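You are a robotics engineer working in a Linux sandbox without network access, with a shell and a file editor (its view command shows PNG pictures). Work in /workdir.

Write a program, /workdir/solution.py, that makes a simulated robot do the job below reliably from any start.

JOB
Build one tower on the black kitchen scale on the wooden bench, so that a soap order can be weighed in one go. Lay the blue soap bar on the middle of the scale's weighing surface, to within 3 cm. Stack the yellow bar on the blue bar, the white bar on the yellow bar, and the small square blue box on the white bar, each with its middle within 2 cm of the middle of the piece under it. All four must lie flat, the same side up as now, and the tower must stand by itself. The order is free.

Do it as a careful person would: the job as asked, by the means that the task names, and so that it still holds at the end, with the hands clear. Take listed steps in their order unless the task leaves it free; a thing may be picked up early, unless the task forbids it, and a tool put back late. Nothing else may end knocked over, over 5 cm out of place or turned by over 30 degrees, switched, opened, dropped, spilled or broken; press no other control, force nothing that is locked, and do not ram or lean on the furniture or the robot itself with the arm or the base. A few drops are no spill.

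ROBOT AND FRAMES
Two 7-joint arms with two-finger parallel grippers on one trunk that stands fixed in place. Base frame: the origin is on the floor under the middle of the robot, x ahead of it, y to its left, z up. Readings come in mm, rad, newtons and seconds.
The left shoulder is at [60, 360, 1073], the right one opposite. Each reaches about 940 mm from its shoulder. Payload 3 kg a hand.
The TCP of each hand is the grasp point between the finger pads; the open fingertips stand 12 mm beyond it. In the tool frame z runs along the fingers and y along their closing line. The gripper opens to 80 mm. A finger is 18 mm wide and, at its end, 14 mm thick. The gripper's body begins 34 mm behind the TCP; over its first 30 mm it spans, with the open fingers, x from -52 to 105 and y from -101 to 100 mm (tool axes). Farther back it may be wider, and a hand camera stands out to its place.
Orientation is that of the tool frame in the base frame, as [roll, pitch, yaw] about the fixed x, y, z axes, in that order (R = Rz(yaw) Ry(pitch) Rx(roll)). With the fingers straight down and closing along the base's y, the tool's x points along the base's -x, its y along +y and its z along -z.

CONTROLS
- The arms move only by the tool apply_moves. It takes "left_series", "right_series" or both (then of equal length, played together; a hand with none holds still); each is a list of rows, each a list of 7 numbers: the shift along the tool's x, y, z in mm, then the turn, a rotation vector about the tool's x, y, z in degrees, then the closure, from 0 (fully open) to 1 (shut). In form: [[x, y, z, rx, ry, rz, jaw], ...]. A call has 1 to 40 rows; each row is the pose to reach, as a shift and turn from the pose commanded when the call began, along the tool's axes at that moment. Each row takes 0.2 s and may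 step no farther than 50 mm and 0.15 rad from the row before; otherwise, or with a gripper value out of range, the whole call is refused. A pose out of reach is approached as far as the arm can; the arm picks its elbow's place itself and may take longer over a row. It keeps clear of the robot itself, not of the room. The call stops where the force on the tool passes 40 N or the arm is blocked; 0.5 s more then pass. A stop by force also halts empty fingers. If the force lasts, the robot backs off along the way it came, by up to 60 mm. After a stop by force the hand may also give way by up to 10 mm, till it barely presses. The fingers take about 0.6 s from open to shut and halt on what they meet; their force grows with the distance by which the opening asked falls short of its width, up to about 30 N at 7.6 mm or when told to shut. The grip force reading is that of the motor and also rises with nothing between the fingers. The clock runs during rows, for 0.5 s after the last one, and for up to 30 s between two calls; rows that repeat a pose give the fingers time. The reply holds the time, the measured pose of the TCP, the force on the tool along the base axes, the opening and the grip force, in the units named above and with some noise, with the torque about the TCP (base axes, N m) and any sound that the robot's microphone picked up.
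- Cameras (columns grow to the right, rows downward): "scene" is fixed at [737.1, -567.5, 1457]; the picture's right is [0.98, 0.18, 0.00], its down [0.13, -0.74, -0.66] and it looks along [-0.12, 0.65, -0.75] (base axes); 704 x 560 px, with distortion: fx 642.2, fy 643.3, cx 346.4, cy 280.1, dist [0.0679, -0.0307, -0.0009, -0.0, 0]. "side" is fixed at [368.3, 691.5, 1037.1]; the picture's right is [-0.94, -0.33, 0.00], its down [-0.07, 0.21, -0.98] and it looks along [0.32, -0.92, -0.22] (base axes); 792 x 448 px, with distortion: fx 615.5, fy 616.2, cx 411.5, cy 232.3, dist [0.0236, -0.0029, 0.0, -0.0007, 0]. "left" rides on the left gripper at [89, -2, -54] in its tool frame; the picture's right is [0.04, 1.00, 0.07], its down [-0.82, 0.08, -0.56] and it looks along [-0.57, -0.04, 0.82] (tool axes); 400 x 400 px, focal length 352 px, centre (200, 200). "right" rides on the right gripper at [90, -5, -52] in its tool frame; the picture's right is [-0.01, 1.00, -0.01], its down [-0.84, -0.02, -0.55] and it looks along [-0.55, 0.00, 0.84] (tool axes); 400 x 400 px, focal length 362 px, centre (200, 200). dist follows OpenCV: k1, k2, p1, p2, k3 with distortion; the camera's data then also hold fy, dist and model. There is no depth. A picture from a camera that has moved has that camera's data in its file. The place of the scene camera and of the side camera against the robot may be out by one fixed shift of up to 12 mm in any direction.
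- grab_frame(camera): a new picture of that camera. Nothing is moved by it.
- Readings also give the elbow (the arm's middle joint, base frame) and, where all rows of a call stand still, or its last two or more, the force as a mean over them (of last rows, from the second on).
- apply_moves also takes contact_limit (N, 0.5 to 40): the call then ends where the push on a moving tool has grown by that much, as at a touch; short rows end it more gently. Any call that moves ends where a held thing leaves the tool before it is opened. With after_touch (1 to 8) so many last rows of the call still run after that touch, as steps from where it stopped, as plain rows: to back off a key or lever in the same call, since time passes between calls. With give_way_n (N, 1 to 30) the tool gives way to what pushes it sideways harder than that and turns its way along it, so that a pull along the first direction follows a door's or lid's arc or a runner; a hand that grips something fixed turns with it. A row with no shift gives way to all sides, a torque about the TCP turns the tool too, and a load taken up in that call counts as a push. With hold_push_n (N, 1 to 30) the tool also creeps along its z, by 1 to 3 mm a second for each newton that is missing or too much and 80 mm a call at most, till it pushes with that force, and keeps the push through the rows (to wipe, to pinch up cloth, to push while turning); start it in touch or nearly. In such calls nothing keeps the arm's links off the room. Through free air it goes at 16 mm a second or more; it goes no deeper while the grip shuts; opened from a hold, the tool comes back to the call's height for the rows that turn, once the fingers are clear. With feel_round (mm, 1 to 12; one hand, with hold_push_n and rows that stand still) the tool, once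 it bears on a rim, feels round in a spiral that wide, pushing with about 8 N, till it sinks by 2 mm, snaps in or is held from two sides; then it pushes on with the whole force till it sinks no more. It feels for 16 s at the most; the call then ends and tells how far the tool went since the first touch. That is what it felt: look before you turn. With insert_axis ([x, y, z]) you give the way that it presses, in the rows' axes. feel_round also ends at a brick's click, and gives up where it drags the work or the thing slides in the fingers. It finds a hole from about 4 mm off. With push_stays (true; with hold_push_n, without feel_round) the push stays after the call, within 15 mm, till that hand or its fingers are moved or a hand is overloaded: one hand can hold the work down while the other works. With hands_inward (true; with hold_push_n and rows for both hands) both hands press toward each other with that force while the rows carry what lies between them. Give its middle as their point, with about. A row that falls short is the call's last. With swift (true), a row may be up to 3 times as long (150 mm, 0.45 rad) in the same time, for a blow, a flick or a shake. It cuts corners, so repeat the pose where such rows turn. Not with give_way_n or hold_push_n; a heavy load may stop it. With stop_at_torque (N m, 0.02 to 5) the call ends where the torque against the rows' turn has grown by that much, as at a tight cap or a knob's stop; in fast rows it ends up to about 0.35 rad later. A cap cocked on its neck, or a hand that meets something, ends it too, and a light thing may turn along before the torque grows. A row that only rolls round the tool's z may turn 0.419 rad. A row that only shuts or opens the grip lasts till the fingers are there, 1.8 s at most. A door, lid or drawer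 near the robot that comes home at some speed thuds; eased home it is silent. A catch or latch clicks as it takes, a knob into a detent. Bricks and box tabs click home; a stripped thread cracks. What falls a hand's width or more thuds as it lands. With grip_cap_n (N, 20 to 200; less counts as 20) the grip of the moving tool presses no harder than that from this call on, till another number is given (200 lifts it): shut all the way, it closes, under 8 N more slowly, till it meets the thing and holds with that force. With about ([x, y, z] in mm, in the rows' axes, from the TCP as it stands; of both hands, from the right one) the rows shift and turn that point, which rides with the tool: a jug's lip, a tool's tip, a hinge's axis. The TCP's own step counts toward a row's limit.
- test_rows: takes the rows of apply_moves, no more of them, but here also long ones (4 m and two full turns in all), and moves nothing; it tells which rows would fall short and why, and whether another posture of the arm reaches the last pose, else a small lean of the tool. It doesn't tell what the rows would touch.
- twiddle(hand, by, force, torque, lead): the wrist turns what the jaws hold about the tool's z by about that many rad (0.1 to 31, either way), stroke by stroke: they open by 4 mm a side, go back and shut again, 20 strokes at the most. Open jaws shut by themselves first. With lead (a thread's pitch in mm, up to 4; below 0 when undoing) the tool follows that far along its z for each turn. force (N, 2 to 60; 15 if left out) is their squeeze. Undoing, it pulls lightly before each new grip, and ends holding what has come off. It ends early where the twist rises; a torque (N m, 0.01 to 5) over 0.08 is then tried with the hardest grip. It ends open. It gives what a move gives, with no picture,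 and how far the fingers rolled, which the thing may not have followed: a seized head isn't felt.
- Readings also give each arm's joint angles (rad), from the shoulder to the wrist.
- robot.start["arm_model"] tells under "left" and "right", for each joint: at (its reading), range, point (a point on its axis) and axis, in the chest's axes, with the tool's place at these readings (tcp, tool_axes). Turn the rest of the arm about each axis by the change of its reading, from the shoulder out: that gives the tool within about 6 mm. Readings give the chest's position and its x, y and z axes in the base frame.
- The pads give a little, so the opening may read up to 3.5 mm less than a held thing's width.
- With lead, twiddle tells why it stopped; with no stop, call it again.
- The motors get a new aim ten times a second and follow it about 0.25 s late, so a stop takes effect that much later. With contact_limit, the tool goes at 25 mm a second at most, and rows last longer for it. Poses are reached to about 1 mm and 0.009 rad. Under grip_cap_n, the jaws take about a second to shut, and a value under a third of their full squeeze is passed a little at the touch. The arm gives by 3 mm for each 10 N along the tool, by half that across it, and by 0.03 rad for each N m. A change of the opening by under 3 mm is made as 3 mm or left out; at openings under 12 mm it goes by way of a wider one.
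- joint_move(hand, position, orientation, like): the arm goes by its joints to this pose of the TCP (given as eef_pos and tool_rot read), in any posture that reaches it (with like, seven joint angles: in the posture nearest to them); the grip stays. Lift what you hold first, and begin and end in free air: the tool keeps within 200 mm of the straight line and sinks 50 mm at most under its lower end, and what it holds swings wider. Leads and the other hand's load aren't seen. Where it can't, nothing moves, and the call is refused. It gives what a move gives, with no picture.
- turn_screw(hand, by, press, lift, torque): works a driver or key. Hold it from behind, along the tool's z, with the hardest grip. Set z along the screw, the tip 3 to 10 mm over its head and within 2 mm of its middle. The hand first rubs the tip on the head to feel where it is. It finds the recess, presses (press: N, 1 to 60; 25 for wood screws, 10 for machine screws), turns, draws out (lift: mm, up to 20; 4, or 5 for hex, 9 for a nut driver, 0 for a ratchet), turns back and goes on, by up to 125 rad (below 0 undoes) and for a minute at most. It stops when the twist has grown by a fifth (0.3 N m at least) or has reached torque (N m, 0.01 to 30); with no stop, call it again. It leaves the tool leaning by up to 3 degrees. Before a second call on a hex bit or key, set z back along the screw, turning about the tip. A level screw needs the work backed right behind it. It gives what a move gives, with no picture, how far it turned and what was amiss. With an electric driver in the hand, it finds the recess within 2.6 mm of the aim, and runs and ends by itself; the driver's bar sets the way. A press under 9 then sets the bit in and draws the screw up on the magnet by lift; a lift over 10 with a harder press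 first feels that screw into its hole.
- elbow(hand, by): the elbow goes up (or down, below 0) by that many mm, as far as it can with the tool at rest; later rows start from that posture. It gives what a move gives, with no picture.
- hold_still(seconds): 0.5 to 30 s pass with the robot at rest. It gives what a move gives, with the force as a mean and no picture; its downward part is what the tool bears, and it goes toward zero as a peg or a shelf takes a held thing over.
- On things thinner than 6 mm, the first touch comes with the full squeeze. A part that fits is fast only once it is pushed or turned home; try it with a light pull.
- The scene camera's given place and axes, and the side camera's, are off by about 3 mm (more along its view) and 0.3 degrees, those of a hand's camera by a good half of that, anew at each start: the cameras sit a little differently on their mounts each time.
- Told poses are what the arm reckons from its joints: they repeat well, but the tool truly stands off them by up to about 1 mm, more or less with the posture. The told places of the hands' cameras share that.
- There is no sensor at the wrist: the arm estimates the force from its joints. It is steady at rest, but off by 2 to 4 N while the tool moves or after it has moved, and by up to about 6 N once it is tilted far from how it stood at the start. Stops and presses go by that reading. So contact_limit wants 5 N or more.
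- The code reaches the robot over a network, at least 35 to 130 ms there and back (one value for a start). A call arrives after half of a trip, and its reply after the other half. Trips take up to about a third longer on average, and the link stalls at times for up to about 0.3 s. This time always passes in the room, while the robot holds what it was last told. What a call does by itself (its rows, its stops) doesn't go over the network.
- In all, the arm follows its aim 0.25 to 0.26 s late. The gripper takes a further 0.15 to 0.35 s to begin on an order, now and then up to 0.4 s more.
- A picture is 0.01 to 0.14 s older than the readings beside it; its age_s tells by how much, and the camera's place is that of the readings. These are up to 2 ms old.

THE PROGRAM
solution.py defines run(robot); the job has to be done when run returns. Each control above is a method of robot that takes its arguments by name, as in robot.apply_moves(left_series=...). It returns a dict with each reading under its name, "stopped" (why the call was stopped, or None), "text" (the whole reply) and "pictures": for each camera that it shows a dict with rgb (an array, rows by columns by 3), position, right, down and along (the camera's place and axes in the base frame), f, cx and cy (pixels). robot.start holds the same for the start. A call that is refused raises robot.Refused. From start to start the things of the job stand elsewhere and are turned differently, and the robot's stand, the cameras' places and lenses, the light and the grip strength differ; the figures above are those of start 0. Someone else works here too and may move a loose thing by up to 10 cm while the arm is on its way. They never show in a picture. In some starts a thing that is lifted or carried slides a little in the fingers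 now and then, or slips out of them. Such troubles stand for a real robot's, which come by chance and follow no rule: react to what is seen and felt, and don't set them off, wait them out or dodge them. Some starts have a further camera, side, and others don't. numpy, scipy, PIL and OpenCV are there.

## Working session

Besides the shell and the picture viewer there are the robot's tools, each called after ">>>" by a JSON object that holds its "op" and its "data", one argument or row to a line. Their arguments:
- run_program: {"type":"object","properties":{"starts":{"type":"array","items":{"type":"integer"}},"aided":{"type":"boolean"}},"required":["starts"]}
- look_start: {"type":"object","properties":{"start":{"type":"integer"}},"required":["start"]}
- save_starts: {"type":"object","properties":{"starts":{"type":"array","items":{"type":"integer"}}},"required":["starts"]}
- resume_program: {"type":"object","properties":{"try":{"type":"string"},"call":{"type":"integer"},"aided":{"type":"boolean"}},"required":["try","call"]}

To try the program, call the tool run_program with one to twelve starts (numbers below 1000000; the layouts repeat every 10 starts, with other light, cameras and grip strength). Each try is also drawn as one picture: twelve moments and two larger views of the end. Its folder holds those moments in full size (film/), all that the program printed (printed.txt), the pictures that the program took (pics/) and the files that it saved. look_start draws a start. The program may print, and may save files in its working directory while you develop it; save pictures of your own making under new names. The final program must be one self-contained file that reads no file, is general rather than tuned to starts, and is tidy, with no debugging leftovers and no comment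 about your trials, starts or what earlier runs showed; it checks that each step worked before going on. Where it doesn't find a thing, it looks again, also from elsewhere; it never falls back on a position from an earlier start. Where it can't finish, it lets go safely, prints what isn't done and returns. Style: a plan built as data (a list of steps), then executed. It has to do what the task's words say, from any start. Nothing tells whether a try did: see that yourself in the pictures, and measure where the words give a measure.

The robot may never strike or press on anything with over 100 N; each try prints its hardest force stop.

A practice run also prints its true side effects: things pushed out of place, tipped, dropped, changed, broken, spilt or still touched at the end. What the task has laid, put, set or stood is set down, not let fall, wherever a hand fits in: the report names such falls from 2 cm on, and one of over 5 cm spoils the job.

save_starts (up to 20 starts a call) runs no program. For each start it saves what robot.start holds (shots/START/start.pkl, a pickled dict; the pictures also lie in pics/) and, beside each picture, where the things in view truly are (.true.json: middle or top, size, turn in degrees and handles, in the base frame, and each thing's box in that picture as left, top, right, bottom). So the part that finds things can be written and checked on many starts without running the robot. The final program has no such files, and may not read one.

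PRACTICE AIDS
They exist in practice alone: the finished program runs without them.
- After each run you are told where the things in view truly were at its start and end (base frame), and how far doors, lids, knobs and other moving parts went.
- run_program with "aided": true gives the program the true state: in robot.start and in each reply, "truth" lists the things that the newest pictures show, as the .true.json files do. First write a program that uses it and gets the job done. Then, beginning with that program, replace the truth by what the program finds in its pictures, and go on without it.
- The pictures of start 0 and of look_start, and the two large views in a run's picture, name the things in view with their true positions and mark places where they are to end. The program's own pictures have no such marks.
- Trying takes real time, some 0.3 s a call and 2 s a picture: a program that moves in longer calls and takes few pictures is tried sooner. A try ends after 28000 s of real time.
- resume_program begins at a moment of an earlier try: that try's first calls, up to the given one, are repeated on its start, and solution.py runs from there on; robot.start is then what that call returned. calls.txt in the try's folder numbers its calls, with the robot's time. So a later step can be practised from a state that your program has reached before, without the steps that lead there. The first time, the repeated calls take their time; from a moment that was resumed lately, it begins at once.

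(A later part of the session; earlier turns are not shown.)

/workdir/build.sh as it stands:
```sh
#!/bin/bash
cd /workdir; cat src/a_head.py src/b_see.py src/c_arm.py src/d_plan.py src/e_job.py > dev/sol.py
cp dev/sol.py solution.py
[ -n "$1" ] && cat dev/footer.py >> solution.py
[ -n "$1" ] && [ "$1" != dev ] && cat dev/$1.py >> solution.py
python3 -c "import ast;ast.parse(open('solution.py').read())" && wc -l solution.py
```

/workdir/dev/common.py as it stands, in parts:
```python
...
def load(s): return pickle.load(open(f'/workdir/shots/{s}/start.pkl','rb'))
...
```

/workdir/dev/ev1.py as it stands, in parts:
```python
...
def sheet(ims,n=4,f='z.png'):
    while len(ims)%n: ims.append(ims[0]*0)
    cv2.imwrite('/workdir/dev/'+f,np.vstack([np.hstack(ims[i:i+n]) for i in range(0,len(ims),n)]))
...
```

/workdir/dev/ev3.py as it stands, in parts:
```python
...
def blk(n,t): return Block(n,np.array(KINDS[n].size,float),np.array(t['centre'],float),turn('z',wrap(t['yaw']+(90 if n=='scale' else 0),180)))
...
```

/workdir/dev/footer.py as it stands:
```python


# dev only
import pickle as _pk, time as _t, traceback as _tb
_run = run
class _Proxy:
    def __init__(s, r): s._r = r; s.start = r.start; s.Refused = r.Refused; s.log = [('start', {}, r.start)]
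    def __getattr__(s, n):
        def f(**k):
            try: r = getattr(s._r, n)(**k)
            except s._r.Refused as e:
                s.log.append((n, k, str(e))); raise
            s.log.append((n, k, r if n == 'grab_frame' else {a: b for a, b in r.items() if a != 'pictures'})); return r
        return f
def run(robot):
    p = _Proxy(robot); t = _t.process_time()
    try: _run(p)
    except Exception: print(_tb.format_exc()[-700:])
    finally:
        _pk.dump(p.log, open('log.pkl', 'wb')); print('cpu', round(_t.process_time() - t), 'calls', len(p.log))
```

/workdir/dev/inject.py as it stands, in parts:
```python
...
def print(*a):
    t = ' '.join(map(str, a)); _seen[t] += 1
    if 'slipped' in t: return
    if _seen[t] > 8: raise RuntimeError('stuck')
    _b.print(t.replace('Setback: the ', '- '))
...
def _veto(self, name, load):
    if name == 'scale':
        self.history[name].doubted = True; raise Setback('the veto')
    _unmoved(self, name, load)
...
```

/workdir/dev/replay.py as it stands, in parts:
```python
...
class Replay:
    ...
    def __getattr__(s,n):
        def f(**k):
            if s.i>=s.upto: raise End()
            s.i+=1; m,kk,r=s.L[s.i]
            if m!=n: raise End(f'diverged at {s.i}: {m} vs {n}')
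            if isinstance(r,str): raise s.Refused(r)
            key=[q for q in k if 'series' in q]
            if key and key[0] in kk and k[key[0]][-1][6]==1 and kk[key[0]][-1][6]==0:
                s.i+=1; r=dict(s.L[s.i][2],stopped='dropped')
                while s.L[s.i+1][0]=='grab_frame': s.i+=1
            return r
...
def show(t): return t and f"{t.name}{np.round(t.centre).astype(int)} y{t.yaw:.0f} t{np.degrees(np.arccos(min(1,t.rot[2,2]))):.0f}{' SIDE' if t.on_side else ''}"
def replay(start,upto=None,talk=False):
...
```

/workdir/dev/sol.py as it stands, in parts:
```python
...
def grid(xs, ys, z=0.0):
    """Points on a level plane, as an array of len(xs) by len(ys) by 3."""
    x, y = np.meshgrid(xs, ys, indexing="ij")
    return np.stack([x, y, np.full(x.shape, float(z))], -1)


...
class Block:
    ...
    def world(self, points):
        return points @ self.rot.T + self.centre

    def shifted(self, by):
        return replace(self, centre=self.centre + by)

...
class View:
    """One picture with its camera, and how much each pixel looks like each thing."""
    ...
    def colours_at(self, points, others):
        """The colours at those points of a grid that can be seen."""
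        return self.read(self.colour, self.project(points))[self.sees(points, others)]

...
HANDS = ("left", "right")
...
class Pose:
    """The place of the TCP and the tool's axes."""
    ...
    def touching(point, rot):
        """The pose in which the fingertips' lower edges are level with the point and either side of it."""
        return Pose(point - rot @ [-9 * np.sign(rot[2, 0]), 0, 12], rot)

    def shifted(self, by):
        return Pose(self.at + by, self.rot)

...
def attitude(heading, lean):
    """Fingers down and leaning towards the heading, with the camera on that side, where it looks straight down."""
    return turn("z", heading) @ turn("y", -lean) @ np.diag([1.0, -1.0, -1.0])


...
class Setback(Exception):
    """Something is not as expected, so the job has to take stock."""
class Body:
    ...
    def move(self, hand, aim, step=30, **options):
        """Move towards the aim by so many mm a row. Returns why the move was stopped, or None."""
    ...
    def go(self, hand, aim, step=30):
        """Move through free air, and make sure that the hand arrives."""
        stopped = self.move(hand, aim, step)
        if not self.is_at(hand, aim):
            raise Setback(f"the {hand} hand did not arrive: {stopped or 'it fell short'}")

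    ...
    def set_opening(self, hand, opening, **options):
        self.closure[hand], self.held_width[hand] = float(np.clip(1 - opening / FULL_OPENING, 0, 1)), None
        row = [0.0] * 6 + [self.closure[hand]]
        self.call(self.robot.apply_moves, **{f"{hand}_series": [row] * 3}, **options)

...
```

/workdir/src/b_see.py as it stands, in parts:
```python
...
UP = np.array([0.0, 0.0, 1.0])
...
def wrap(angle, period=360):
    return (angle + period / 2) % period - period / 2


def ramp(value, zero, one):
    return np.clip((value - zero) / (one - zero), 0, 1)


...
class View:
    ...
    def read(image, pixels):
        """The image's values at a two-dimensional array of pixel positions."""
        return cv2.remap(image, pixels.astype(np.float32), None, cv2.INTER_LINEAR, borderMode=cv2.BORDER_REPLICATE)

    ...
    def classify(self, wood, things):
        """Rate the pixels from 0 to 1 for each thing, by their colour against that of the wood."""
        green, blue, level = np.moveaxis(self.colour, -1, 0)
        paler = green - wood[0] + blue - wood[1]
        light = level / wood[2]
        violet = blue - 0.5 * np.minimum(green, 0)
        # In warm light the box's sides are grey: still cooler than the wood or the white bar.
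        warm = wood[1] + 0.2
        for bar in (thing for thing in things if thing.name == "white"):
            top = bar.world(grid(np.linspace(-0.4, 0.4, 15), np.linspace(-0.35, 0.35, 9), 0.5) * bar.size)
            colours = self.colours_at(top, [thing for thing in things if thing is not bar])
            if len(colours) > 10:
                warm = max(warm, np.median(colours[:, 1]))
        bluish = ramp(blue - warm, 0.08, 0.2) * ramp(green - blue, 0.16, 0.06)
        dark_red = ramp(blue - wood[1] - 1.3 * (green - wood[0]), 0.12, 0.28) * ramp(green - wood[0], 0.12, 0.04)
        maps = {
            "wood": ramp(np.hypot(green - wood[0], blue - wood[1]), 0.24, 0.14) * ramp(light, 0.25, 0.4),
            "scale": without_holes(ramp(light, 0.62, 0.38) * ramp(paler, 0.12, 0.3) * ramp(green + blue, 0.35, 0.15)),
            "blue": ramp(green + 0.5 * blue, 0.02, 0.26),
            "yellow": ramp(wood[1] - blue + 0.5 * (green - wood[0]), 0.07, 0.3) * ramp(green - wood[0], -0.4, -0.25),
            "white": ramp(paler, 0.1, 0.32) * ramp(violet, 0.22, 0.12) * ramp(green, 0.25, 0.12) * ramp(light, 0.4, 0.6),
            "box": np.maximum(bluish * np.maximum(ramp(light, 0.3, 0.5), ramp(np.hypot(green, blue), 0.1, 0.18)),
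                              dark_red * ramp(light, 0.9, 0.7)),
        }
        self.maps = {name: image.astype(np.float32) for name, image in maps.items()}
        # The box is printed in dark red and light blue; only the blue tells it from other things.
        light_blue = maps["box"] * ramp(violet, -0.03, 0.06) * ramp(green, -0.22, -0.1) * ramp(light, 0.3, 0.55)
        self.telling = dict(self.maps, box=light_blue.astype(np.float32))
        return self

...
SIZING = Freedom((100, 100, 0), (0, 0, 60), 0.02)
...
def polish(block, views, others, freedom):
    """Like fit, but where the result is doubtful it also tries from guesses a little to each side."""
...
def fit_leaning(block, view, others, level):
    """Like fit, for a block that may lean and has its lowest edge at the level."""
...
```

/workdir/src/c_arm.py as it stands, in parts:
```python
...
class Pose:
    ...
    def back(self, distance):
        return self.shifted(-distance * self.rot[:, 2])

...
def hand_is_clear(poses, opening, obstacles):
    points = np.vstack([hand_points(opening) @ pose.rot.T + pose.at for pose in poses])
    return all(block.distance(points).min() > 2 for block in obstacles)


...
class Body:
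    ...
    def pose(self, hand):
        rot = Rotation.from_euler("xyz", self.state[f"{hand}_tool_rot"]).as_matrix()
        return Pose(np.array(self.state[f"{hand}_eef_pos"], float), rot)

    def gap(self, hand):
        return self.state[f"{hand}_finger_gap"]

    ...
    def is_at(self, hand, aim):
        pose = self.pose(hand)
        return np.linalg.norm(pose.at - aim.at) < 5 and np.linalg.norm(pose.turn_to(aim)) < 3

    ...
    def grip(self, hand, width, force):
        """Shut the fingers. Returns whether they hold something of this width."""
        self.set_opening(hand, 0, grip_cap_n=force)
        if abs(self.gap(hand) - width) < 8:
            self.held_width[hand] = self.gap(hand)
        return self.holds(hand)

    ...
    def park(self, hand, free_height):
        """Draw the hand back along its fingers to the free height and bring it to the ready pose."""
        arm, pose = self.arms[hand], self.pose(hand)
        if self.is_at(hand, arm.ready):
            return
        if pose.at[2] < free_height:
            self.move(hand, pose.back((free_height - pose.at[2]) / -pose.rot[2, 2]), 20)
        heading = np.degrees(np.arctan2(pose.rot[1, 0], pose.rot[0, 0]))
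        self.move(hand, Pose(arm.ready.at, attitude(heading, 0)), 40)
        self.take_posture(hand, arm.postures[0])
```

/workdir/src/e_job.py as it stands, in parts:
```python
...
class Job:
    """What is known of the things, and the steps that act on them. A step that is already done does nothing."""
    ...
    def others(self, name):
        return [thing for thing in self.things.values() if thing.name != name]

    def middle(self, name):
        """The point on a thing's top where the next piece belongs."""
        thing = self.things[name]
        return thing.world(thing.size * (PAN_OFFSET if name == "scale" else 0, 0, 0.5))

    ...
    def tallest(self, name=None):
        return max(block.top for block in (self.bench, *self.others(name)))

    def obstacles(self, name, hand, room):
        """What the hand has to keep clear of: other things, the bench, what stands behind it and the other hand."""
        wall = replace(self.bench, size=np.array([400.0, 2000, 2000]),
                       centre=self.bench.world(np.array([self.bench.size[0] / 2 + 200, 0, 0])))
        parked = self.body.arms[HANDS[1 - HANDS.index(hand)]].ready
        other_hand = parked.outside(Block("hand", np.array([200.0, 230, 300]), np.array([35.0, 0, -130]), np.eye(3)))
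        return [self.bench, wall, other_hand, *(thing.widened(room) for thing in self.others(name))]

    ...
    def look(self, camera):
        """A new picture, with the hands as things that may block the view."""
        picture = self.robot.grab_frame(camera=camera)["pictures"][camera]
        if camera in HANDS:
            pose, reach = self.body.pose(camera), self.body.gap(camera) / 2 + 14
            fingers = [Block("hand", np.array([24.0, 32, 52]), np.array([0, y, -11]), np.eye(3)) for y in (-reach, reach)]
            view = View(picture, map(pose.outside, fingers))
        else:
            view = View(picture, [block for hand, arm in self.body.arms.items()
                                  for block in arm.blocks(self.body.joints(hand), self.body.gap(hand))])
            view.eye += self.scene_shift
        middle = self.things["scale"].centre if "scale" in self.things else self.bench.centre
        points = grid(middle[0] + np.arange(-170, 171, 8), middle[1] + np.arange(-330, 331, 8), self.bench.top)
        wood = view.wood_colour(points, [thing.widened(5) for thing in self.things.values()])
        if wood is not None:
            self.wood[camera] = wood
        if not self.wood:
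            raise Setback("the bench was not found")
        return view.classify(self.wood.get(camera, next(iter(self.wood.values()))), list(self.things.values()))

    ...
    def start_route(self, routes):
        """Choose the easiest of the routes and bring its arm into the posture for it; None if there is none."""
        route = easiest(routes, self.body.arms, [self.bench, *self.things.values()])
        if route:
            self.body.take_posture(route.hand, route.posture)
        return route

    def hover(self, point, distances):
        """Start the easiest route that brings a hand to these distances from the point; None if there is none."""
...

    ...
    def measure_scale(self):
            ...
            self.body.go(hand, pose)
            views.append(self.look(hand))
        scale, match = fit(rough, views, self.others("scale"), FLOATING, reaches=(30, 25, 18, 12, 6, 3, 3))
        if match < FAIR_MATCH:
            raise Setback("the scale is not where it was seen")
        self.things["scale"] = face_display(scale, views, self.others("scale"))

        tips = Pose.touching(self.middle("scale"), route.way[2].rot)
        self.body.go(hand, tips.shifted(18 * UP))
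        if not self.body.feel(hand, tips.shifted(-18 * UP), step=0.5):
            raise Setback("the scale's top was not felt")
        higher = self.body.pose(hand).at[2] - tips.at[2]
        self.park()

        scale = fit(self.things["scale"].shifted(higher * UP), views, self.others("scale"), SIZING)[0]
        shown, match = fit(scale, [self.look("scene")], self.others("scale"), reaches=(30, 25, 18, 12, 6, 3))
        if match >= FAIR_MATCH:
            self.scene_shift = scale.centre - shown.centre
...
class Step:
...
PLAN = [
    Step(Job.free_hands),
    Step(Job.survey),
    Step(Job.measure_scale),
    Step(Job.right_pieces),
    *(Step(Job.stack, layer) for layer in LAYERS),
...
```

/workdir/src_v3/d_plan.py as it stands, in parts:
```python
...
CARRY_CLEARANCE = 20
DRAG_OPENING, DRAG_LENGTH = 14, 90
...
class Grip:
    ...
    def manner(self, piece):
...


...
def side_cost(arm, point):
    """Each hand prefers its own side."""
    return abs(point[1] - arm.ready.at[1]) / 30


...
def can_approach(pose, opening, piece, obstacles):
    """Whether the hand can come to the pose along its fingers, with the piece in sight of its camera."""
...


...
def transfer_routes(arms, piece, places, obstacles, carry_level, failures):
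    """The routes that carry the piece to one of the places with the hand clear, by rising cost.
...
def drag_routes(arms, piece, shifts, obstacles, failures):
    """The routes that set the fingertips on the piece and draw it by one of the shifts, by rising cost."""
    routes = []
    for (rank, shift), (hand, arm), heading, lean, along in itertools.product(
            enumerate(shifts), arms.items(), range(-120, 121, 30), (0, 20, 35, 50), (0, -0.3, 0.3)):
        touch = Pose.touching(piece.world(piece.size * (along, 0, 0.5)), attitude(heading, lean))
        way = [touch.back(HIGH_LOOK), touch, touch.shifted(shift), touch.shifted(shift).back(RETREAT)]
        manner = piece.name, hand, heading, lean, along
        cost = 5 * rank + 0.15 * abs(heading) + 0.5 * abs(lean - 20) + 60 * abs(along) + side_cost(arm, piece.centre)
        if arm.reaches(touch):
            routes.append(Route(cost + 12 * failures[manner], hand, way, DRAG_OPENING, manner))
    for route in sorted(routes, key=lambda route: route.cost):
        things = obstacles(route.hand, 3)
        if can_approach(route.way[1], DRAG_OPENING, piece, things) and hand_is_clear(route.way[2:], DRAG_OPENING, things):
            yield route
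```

```bash
cd /workdir/dev && cat > t1.py <<'E'
from replay import *
_unmoved = sol.Job.check_unmoved
def _veto(self, name, load):
    if name == 'scale':
        self.history[name].doubted = True; raise sol.Setback('the veto')
    _unmoved(self, name, load)
sol.Job.check_unmoved = _veto
sp=sol.View.shows_print
def f(self,block,others):
    r=sp(self,block,others); ticks = np.linspace(-0.33, 0.33, 15)
    lv = self.colours_at(block.world(grid(ticks, ticks, 0.5) * block.size), others)[:, 2] + 12
    print('   print',show(block),r,len(lv),round(1-np.percentile(lv,10)/np.percentile(lv,80),2)); return r
sol.View.shows_print=f
j,r=replay('018_start1',None,True); print(j.history['box'])
ims=[]
for i,(n,k,rr) in enumerate(r.L):
    if i>355 and n=='grab_frame' and k['camera'] in HANDS:
        im=cv2.resize(rr['pictures'][k['camera']]['rgb'][...,::-1],(260,260)); cv2.putText(im,str(i),(3,12),0,.45,(0,255,0)); ims.append(im)
sheet(ims,6)
L=pickle.load(open('/workdir/runs/018_start4/log.pkl','rb'))
for i,(n,k,r) in enumerate(L):
    if isinstance(r,dict) and 'passed its' in (r.get('stopped') or ''): print(i,r['stopped'][:200])
E
python3 t1.py | tail -42
```

```text
230   find box None 0.0
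233   find box box[753  23 787] y84 t0 0.82
   print box[755  21 787] y84 t0 False 225 0.05
   print box[757  26 787] y84 t0 False 225 0.06
   print box[757  31 787] y84 t0 False 225 0.06
262   find box box[653 135 781] y89 t0 SIDE 0.9
Setback: the blue box had the wrong side up.
Setback: the piece slipped out of the fingers.
287   find box box[647 187 769] y7 t0 0.92
290   find box box[649 173 781] y7 t0 SIDE 0.9
290 locate box[647 187 769] y7 t0 -> box[649 173 781] y7 t0 SIDE [(787, -49, 794, 0), (786, -47, 830, 0), (785, -49, 866, 180), (647, 176, 780, 90)]
Setback: the blue box is not where it was expected.
316   find box box[653 159 769] y-1 t0 0.93
   print box[654 157 769] y-2 t0 True 225 0.55
Setback: the blue box had the wrong side up.
   print box[654 157 769] y-2 t0 True 225 0.55
   print box[655 158 769] y-2 t0 True 225 0.61
Setback: the piece slipped out of the fingers.
340   find box box[683 106 769] y-1 t0 0.9
   print box[685 104 769] y-2 t0 True 225 0.56
   print box[684 104 769] y-2 t0 True 225 0.57
   print box[685 104 769] y-2 t0 True 225 0.55
Setback: the piece slipped out of the fingers.
363   find box None 0.0
366   find box box[756   5 799] y-13 t28 0.62
   print box[757   4 791] y-8 t9 None 225 0.23
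371 locate box[756   5 799] y-13 t28 -> box[757   4 791] y-8 t9 [(787, -49, 794, 0), (786, -47, 830, 0), (785, -49, 866, 180), (756, 8, 786, 180)]
Setback: the blue box is not where it was expected.
378   find box box[758   8 787] y-7 t0 0.87
378 locate box[757   4 791] y-8 t9 -> box[758   8 787] y-7 t0 [(787, -49, 794, 0), (786, -47, 830, 0), (785, -49, 866, 180), (756, 8, 786, 180)]
Setback: the blue box is not where it was expected.
   print box[758   9 787] y-7 t0 None 225 0.27
   print box[758  11 787] y-7 t0 True 225 0.41
   print box[784 -47 895] y88 t0 None 225 0.26
The blue bar lies 1 mm from its place on the kitchen scale.
The yellow bar lies 1 mm from its place on the blue bar.
The white bar lies 1 mm from its place on the yellow bar.
The blue box lies 2 mm from its place on the white bar.
History(located=Block(name='box', size=array([43.81, 43.66, 20.  ]), centre=array([784.19, -46.59, 894.95]), rot=array([[ 0.03, -1.  ,  0.  ],
       [ 1.  ,  0.03, -0.  ],
       [-0.  , -0.  ,  1.  ]])), doubted=False, has_fallen=True, laid=True, left_at=array([ 729.4,  -46.1, 1004.7]), top_then=array([0.01, 0.  , 1.  ]), print_up=True, upside_down=False)
12 stopped in row 40 (right hand): the force on the tool passed its limit at 40 N (the readings are from after the stop); the commanded pose is now the measured one
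```

View /workdir/dev/z.png

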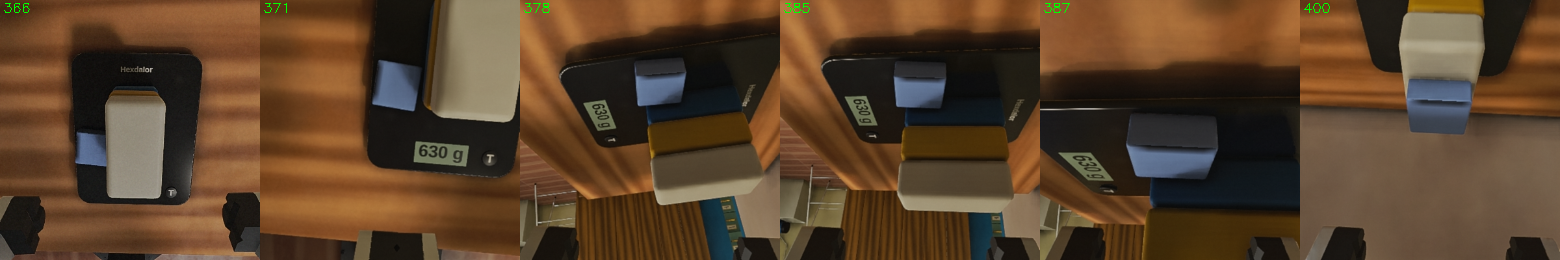

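```bash
cd /workdir/dev && cat > t2.py <<'E'
import pickle,glob,numpy as np
np.set_printoptions(precision=1,suppress=True,linewidth=200)
for p in sorted(glob.glob('/workdir/runs/01[1-8]*/log.pkl')):
    L=pickle.load(open(p,'rb'))
    for i,(n,k,r) in enumerate(L):
        if 'contact_limit' in k:
            h='left' if 'left_series' in k else 'right'
            if any('passed its' in (L[q][2].get('stopped') or '') for q in range(i,i+3)) or p.split('/')[-2][:3]=='018':
                print(p.split('/')[-2])
                for q in range(i-1,i+3):
                    r=L[q][2]; print('  ',q,round(r['time'],1),np.array(r[h+'_eef_pos']),np.array(r[h+'_ft_force']),np.array(r[h+'_torque']),np.degrees(r[h+'_tool_rot']),r[h+'_finger_gap'],(r['stopped'] or '')[8:70])
            break
E
python3 t2.py
cat > t3.py <<'E'
from ev3 import *
R={0:[],180:[]}
for p in sorted(glob.glob('/workdir/runs/01[568]*/log.pkl')):
    L=pickle.load(open(p,'rb')); state=L[0][2]
    for i,(n,k,r) in enumerate(L):
        if n!='grab_frame' or k['camera'] not in HANDS: continue
        T=r['truth']; T=T['things'] if isinstance(T,dict) else T
        for t in T:
            if 'blue box' in t['name'] and t['tilt'] in R:
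                b=blk('box',t); v=View(r['pictures'][k['camera']]); others=[blk('blue',q) for q in T if 'soap' in q['name']]
                ticks = np.linspace(-0.3, 0.3, 15); b=b.shifted(np.random.normal(0,1.5,3)*(1,1,0))
                c = v.colours_at(b.world(grid(ticks, ticks, 0.5) * b.size), others)
                if len(c)>=180:
                    hue=c[:,0]+c[:,1]; R[t['tilt']].append(np.percentile(hue,80)-np.percentile(hue,10))
for k,v in R.items(): print(k,len(v),np.percentile(v,[0,2,10,50,90,98,100]))
E
python3 t3.py
```

```text
016_start4
   11 26.4 [ 801.7 -140.7  811.8] [0.9 1.5 1.2] [-0.1  0.  -0.1] [179.8 -20.2   0.5] 80.0 
   12 32.7 [ 801.6 -141.1  785.3] [1.1 2.3 2.8] [-0.1  0.1 -0.1] [179.9 -20.3   0.6] 80.0 in row 29 (right hand): the force on the tool passed its limit
   13 34.3 [ 801.5 -140.9  785.2] [2.2 1.9 1.2] [-0.1  0.2 -0.1] [-180.   -20.3    0.6] 80.0 in row 5 (right hand): the force on the tool changed by as muc
   14 36.0 [ 770.5 -141.4  868.7] [0.4 0.4 0.8] [-0.1  0.  -0.1] [-180.   -20.3    0.6] 80.0 
017_start201
   11 30.0 [788.6 -49.9 813.7] [-2.2  0.1 -0.1] [-0.2 -0.2  0. ] [180.  -20.1   0.1] 80.1 
   12 35.5 [788.4 -50.3 790.3] [-0.7 -1.3 -0.5] [ 0.1 -0.1  0.2] [180.  -20.2   0. ] 80.1 in row 25 (right hand): the force on the tool passed its limit
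   13 37.2 [788.2 -50.2 790.3] [-0.7 -2.2 -0.8] [ 0.3 -0.   0.2] [179.9 -20.1   0. ] 80.1 in row 5 (right hand): the force on the tool changed by as muc
   14 38.6 [764.8 -50.1 854.5] [-2.2 -0.1 -1.9] [ 0.  -0.3  0.1] [180.  -20.2   0. ] 80.1 
018_start1
   11 26.7 [789.3 -48.5 807.4] [-0.2 -1.9  0. ] [ 0.  -0.2 -0. ] [-179.8  -19.9    0. ] 79.9 
   12 35.0 [789.3 -49.4 791.3] [ 0.1 -2.3  0.4] [ 0.1 -0.   0.1] [-179.9  -20.     0. ] 79.9 in row 38 (right hand): the force on the tool changed by as mu
   13 37.0 [789.3 -49.4 791.3] [-0.5 -2.5  0.5] [ 0.2 -0.   0.2] [-179.9  -20.     0. ] 79.9 in row 7 (right hand): the force on the tool changed by as muc
   14 38.5 [765.9 -49.5 855.2] [ 0.7 -0.4 -0.5] [-0.1  0.1  0. ] [179.7 -20.4   0.1] 79.9 
018_start2
   11 27.4 [776.6 -70.8 788.4] [ 1.1 -0.6  1.6] [-0.1  0.2  0.3] [179.9 -20.1   0.4] 80.0 
   12 34.8 [777.2 -71.3 775.2] [ 2.4 -0.1  2. ] [-0.2  0.2  0.4] [179.9 -20.1   0.4] 80.0 in row 34 (right hand): the force on the tool changed by as mu
   13 37.0 [776.6 -70.6 775.4] [ 2.5 -0.7  1.8] [0.  0.3 0.5] [179.9 -20.1   0.4] 80.0 in row 8 (right hand): the force on the tool changed by as muc
   14 38.4 [751.3 -71.4 842.3] [0.6 0.  0.7] [ 0.1 -0.1  0.3] [179.9 -20.2  -0.1] 80.0 
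018_start4
   11 25.3 [ 801.8 -140.7  803.4] [0.5 1.5 0.5] [-0.3 -0.1 -0.2] [179.8 -20.4   0. ] 80.0 
   12 34.0 [ 801.1 -139.1  785.8] [0.6 0.2 1.5] [-0.1 -0.  -0.1] [179.8 -20.    0.1] 80.0 in row 40 (right hand): the force on the tool passed its limit
   13 36.6 [ 801.1 -138.9  785.4] [-1.   1.3  1.7] [-0.2 -0.2 -0.1] [179.9 -20.    0.1] 80.0 in row 10 (right hand): the force on the tool changed by as mu
   14 38.2 [ 771.  -139.8  867.9] [0.4 0.7 0.2] [-0.1 -0.1 -0.1] [179.8 -20.    0.1] 80.0 
018_start8
   11 28.1 [795.5  22.2 791.3] [ 0.2 -1.   0.3] [ 0.1 -0.1  0. ] [179.9 -20.   -0.2] 80.0 
   12 36.7 [796.   21.9 773.8] [-1.1  0.3  6.2] [0.  0.1 0.1] [180.  -20.1  -0.2] 80.0 
   13 37.8 [795.9  21.9 773.9] [ 0.8 -0.7  1.2] [-0.   0.1  0.1] [-180.   -20.    -0.2] 80.0 in row 2 (left hand): the force on the tool changed by as much
   14 39.8 [795.9  21.8 773.9] [ 1.  -0.7  1.5] [-0.   0.1  0.1] [-180.   -20.    -0.2] 80.0 in row 7 (left hand): the force on the tool changed by as much
0 167 [0.21 0.66 1.15 1.41 1.79 1.95 2.05]
180 45 [0.01 0.01 0.01 0.02 0.07 0.1  0.1 ]
```

```bash
cd /workdir && python3 - <<'E'
def sub(f,a,b):
    s=open(f).read(); assert s.count(a)==1,(f,a,s.count(a)); open(f,'w').write(s.replace(a,b))
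f='src/b_see.py'
sub(f,'''        ticks = np.linspace(-0.33, 0.33, 15)
        levels = self.colours_at(block.world(grid(ticks, ticks, 0.5) * block.size), others)[:, 2] + 12
        if len(levels) < 180:
            return None
        contrast = 1 - np.percentile(levels, 10) / np.percentile(levels, 80)
        return None if 0.22 < contrast < 0.35 else bool(contrast > 0.3)
''','''        ticks = np.linspace(-0.3, 0.3, 15)
        hues = self.colours_at(block.world(grid(ticks, ticks, 0.5) * block.size), others)[:, :2].sum(1)
        if len(hues) < 180:
            return None
        spread = np.percentile(hues, 80) - np.percentile(hues, 10)
        return None if 0.2 < spread < 0.6 else bool(spread > 0.4)
''')
E
cat > dev/touch.py <<'E'

def _probe(self):
    route = self.hover(self.middle("scale"), [250, 160, 15]); hand = route.hand; rng = np.random.default_rng(0)
    self.body.go(hand, route.way[1])
    for opening, lean, step in ((80, 20, 1), (0, 20, 1), (14, 20, 1), (80, 5, 1), (40, 20, 1), (80, 20, 3)):
        self.body.set_opening(hand, opening); out = []
        for i in range(25):
            tips = Pose.touching(self.middle("scale") + rng.normal(0, 4, 3) * (1, 1, 0), attitude(0, lean))
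            self.body.move(hand, tips.shifted((8 + rng.random()) * UP))
            s = self.body.move(hand, tips.shifted(-15 * UP), step, contact_limit=6) or ''
            if 'passed' in s: out.append(s.split('limit')[1][:9])
            self.body.move(hand, tips.shifted(10 * UP))
        print(opening, lean, step, out)
PLAN[3:] = [Step(_probe)]
ROUNDS = 1
E
./build.sh touch
```

```text
1405 solution.py
```

>>> {"op": "run_program", "data": {
  "starts": [4],
  "aided": true
}}

```text
start 4: the program ran to its end; ended at 751 s after 476 calls; force stops 17, the hardest at 40 N; side effects: none; picture: runs/019_start4/film.png
truly, at the start (base frame, mm): laundry soap bar middle [709.0, -332.0, 770.0], turned 176.0 degrees; kitchen scale pan top [795.0, -139.0, 770.0], turned -94.0 degrees; laundry soap bar middle [659.0, 40.0, 770.0], turned 176.0 degrees; laundry soap bar middle [850.0, -297.0, 770.0], turned -154.0 degrees; laundry blue box middle [606.0, 123.0, 762.0], turned 174.0 degrees; kitchen scale tare button middle [687.0, -187.0, 771.0], slid to -0.0 (shut 0.0, open 2.0); kitchen scale middle [777.0, -138.0, 761.0], turned -94.0 degrees
truly, at the end (base frame, mm): laundry soap bar middle [709.0, -332.0, 770.0], turned 176.0 degrees; kitchen scale pan top [795.0, -139.0, 770.0], turned -94.0 degrees; laundry soap bar middle [659.0, 40.0, 770.0], turned 176.0 degrees; laundry soap bar middle [850.0, -297.0, 770.0], turned -154.0 degrees; laundry blue box middle [606.0, 123.0, 762.0], turned 174.0 degrees; kitchen scale middle [777.0, -138.0, 761.0], turned -94.0 degrees; kitchen scale tare button middle [687.0, -186.0, 771.0], slid to -0.0 (shut 0.0, open 2.0)
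truly, parts that move: kitchen scale tare button slides from 0 (shut) to 2 (open) mm: -0 at the start, -0 to -0 on the way, -0 at the end
80 20 1 [' at 40 N ']
0 20 1 []
14 20 1 [' at 40 N ', ' at 40 N ', ' at 40 N ']
80 5 1 [' at 40 N ', ' at 40 N ', ' at 40 N ', ' at 40 N ', ' at 40 N ']
40 20 1 [' at 40 N ', ' at 40 N ']
80 20 3 [' at 40 N ', ' at 40 N ', ' at 40 N ']
Not done: the blue bar is not in its place on the kitchen scale.
Not done: the yellow bar is not in its place on the blue bar.
Not done: the white bar is not in its place on the yellow bar.
Not done: the blue box is not in its place on the white bar.
cpu 7 calls 477
```

```bash
cd /workdir/dev && python3 - <<'E'
import pickle,numpy as np,collections
L=pickle.load(open('/workdir/runs/019_start4/log.pkl','rb')); D=collections.defaultdict(list)
for i,(n,k,r) in enumerate(L):
    if n=='apply_moves' and r['stopped']:
        h='left' if 'left_series' in k else 'right'
        D[round(r[h+'_finger_gap']),round(np.degrees(r[h+'_tool_rot'][1])/5)*5,'contact_limit' in k,'passed' in r['stopped']].append(r[h+'_eef_pos'][2])
for k,v in D.items(): print(k,len(v),np.round(np.mean(v),2),np.round(np.std(v),2))
E
```

```text
(80, -20, True, True) 5 785.22 0.07
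(80, -20, True, False) 47 785.27 0.14
(0, -20, True, False) 25 785.26 0.12
(14, -20, True, False) 22 785.25 0.14
(14, -20, True, True) 3 785.53 0.34
(80, -5, True, False) 20 783.77 0.26
(80, -5, True, True) 5 783.94 0.27
(80, -5, False, True) 2 783.8 0.1
(40, -20, True, False) 23 785.44 0.37
(40, -20, True, True) 2 785.25 0.15
```

```bash
cd /workdir && python3 - <<'E'
def sub(f,a,b):
    s=open(f).read(); assert s.count(a)==1,(f,a,s.count(a)); open(f,'w').write(s.replace(a,b))
sub('src/e_job.py','''        self.body.go(hand, tips.shifted(18 * UP))
''','''        self.body.set_opening(hand, 0)
        self.body.go(hand, tips.shifted(18 * UP))
''')
sub('src/e_job.py','step=0.5)','step=1)')
sub('src/c_arm.py','''        if pose.at[2] < free_height:
            self.move(hand, pose.back((free_height - pose.at[2]) / -pose.rot[2, 2]), 20)
''','''        free = pose.back(max(0.0, free_height - pose.at[2]) / -pose.rot[2, 2])
        for _ in range(2):
            if not self.is_at(hand, free):
                self.move(hand, free, 20)
''')
E
./build.sh; awk 'length>120{print FILENAME":"FNR": "$0}' src/*.py; python3 -m pyflakes solution.py 2>&1 | head; python3 - <<'E'
import ast,re
s=open('/workdir/solution.py').read()
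names={n.name for n in ast.walk(ast.parse(s)) if isinstance(n,(ast.FunctionDef,ast.ClassDef))}|set(re.findall(r'\b[A-Z_]{3,}\b',s))|set(re.findall(r'self\.(\w+)',s))
print([n for n in names if len(re.findall(r'\b'+n+r'\b',s))<2])
E
grep -n -B3 -A1 "^# ------" solution.py | head -40
```

```text
1373 solution.py
src/b_see.py:230:             "white": ramp(paler, 0.1, 0.32) * ramp(violet, 0.22, 0.12) * ramp(green, 0.25, 0.12) * ramp(light, 0.4, 0.6),
src/b_see.py:418:         rough = [fit(guess.turned(yaw), [view], others, reaches=(25, 18, 12, 6)) for yaw in range(0, guess.symmetry, 30)]
src/c_arm.py:119:         links = [Block("arm", np.array([np.linalg.norm(b - a) + 130, 140, 140]), (a + b) / 2, np.linalg.svd([b - a])[2].T)
src/d_plan.py:105:             yield (0.8 * abs(lean - 20) + 0.15 * abs(wrap(piece.yaw + quarter)) + 2 * (height - lowest) + 100 * abs(along)
src/d_plan.py:121:             clear[grip] = can_approach(take, grip.opening, piece, things) and hand_is_clear([take], grip.opening, [piece])
src/d_plan.py:145:         if can_approach(route.way[1], DRAG_OPENING, piece, things) and hand_is_clear(route.way[2:], DRAG_OPENING, things):
src/e_job.py:98:             fingers = [Block("hand", np.array([24.0, 32, 52]), np.array([0, y, -11]), np.eye(3)) for y in (-reach, reach)]
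src/e_job.py:258:         piece, match = fit_leaning(guess, view, others, known.foot) if known.leans else polish(guess, [view], others, SIZING)
src/e_job.py:314:         route = self.start_route(transfer_routes(self.body.arms, self.things[name], places, partial(self.obstacles, name),
src/e_job.py:349:             if all(piece.shifted(share * shift).gap([keys, *self.others(name)], inset=3) > 0 for share in (0.3, 0.6, 1)):
src/e_job.py:351:         route = self.start_route(drag_routes(self.body.arms, piece, shifts[:3], partial(self.obstacles, name), self.failures))
src/e_job.py:377:         return [spot for spot in spots.reshape(-1, 3) if view.read(view.maps["wood"], view.project(spot + patch)).mean() > 0.85]
src/e_job.py:380:         """The places at the spots. A piece with the wrong side up is tipped past its edge there, if that can be done."""
python3.13: No module named pyflakes
['INTER_LINEAR', 'BORDER_REPLICATE', 'BORDER_CONSTANT']
15-from scipy import ndimage
16-from scipy.spatial.transform import Rotation
17-
18:# ---------------------------------------------------------------------------- shapes
19-
--
156-        return (enter < leave) & (leave > 0) & (enter < 0.995)
157-
158-
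159:# ---------------------------------------------------------------------------- seeing
160-
--
493-    size = np.array([far + near, *area.size[1:]])
494-    return Block("bench", size, middle + rot @ [(far - near) / 2, 0, -size[2] / 2], rot)
495-
496:# ---------------------------------------------------------------------------- hands and arms
497-
--
750-        self.take_posture(hand, arm.postures[0])
751-
752-
753:# ---------------------------------------------------------------------------- choosing a way
754-
--
896-            yield route
897-
898-
899:# ---------------------------------------------------------------------------- the job
900-
```

```bash
cd /workdir && python3 - <<'E'
def sub(f,a,b):
    s=open(f).read(); assert s.count(a)==1,(f,a,s.count(a)); open(f,'w').write(s.replace(a,b))
f='src/b_see.py'
sub(f,'''"white": ramp(paler, 0.1, 0.32) * ramp(violet, 0.22, 0.12) * ramp(green, 0.25, 0.12) * ramp(light, 0.4, 0.6),''',
'''"white": ramp(paler, 0.1, 0.32) * colourless * ramp(light, 0.4, 0.6),''')
sub(f,'''        maps = {
''','''        colourless = ramp(violet, 0.22, 0.12) * ramp(green, 0.25, 0.12)
        maps = {
''')
sub(f,'''reaches=(25, 18, 12, 6)) for yaw in''','''reaches=(25, 18, 12, 6))
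                 for yaw in''')
f='src/c_arm.py'
sub(f,'''(a + b) / 2, np.linalg.svd([b - a])[2].T)
                 for a, b''','''(a + b) / 2,
                       np.linalg.svd([b - a])[2].T) for a, b''')
s=open(f).read(); open(f,'w').write('\n'+s)
f='src/d_plan.py'
sub(f,'''            yield (0.8 * abs(lean - 20) + 0.15 * abs(wrap(piece.yaw + quarter)) + 2 * (height - lowest) + 100 * abs(along)
                   + (25 - play) + side_cost(arms[hand], piece.centre) + 12 * failures[grip.manner(piece)]), grip
''','''            awkward = 0.8 * abs(lean - 20) + 0.15 * abs(wrap(piece.yaw + quarter)) + side_cost(arms[hand], piece.centre)
            unsure = 2 * (height - lowest) + 100 * abs(along) + (25 - play) + 12 * failures[grip.manner(piece)]
            yield awkward + unsure, grip
''')
sub(f,'''can_approach(take, grip.opening, piece, things) and hand_is_clear([take], grip.opening, [piece])''',
'''(can_approach(take, grip.opening, piece, things)
                           and hand_is_clear([take], grip.opening, [piece]))''')
sub(f,'''        things = obstacles(route.hand, 3)
        if can_approach(route.way[1], DRAG_OPENING, piece, things) and hand_is_clear(route.way[2:], DRAG_OPENING, things):''',
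'''        way, things = route.way, obstacles(route.hand, 3)
        if can_approach(way[1], DRAG_OPENING, piece, things) and hand_is_clear(way[2:], DRAG_OPENING, things):''')
f='src/e_job.py'
sub(f,'''np.eye(3)) for y in (-reach, reach)]''','''np.eye(3))
                       for y in (-reach, reach)]''')
sub(f,'''        piece, match = fit_leaning(guess, view, others, known.foot) if known.leans else polish(guess, [view], others, SIZING)
''','''        if known.leans:
            piece, match = fit_leaning(guess, view, others, known.foot)
        else:
            piece, match = polish(guess, [view], others, SIZING)
''')
sub(f,'''        route = self.start_route(transfer_routes(self.body.arms, self.things[name], places, partial(self.obstacles, name),
                                                 self.tallest(name) + CARRY_CLEARANCE, self.failures))
''','''        route = self.start_route(transfer_routes(
            self.body.arms, self.things[name], places, partial(self.obstacles, name),
            self.tallest(name) + CARRY_CLEARANCE, self.failures))
''')
sub(f,'''            if all(piece.shifted(share * shift).gap([keys, *self.others(name)], inset=3) > 0 for share in (0.3, 0.6, 1)):
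''','''            passed = [piece.shifted(share * shift) for share in (0.3, 0.6, 1)]
            if all(block.gap([keys, *self.others(name)], inset=3) > 0 for block in passed):
''')
sub(f,'''drag_routes(self.body.arms, piece,''','''drag_routes(
            self.body.arms, piece,''')
sub(f,'''spots.reshape(-1, 3) if view''','''spots.reshape(-1, 3)
                if view''')
sub(f,'''past its edge there, if that can be done."""''','''past its edge there, if possible."""''')
E
./build.sh; awk 'length>120' solution.py; tail -5 solution.py; md5sum solution.py
```

```text
1386 solution.py
        offset = job.offset(name, base)
        if offset < tolerance:
            print(f"The {KINDS[name].label} lies {offset:.0f} mm from its place on the {KINDS[base].label}.")
        else:
            print(f"Not done: the {KINDS[name].label} is not in its place on the {KINDS[base].label}.")
2238403e33934a306c7652d901ed66d7  solution.py
```

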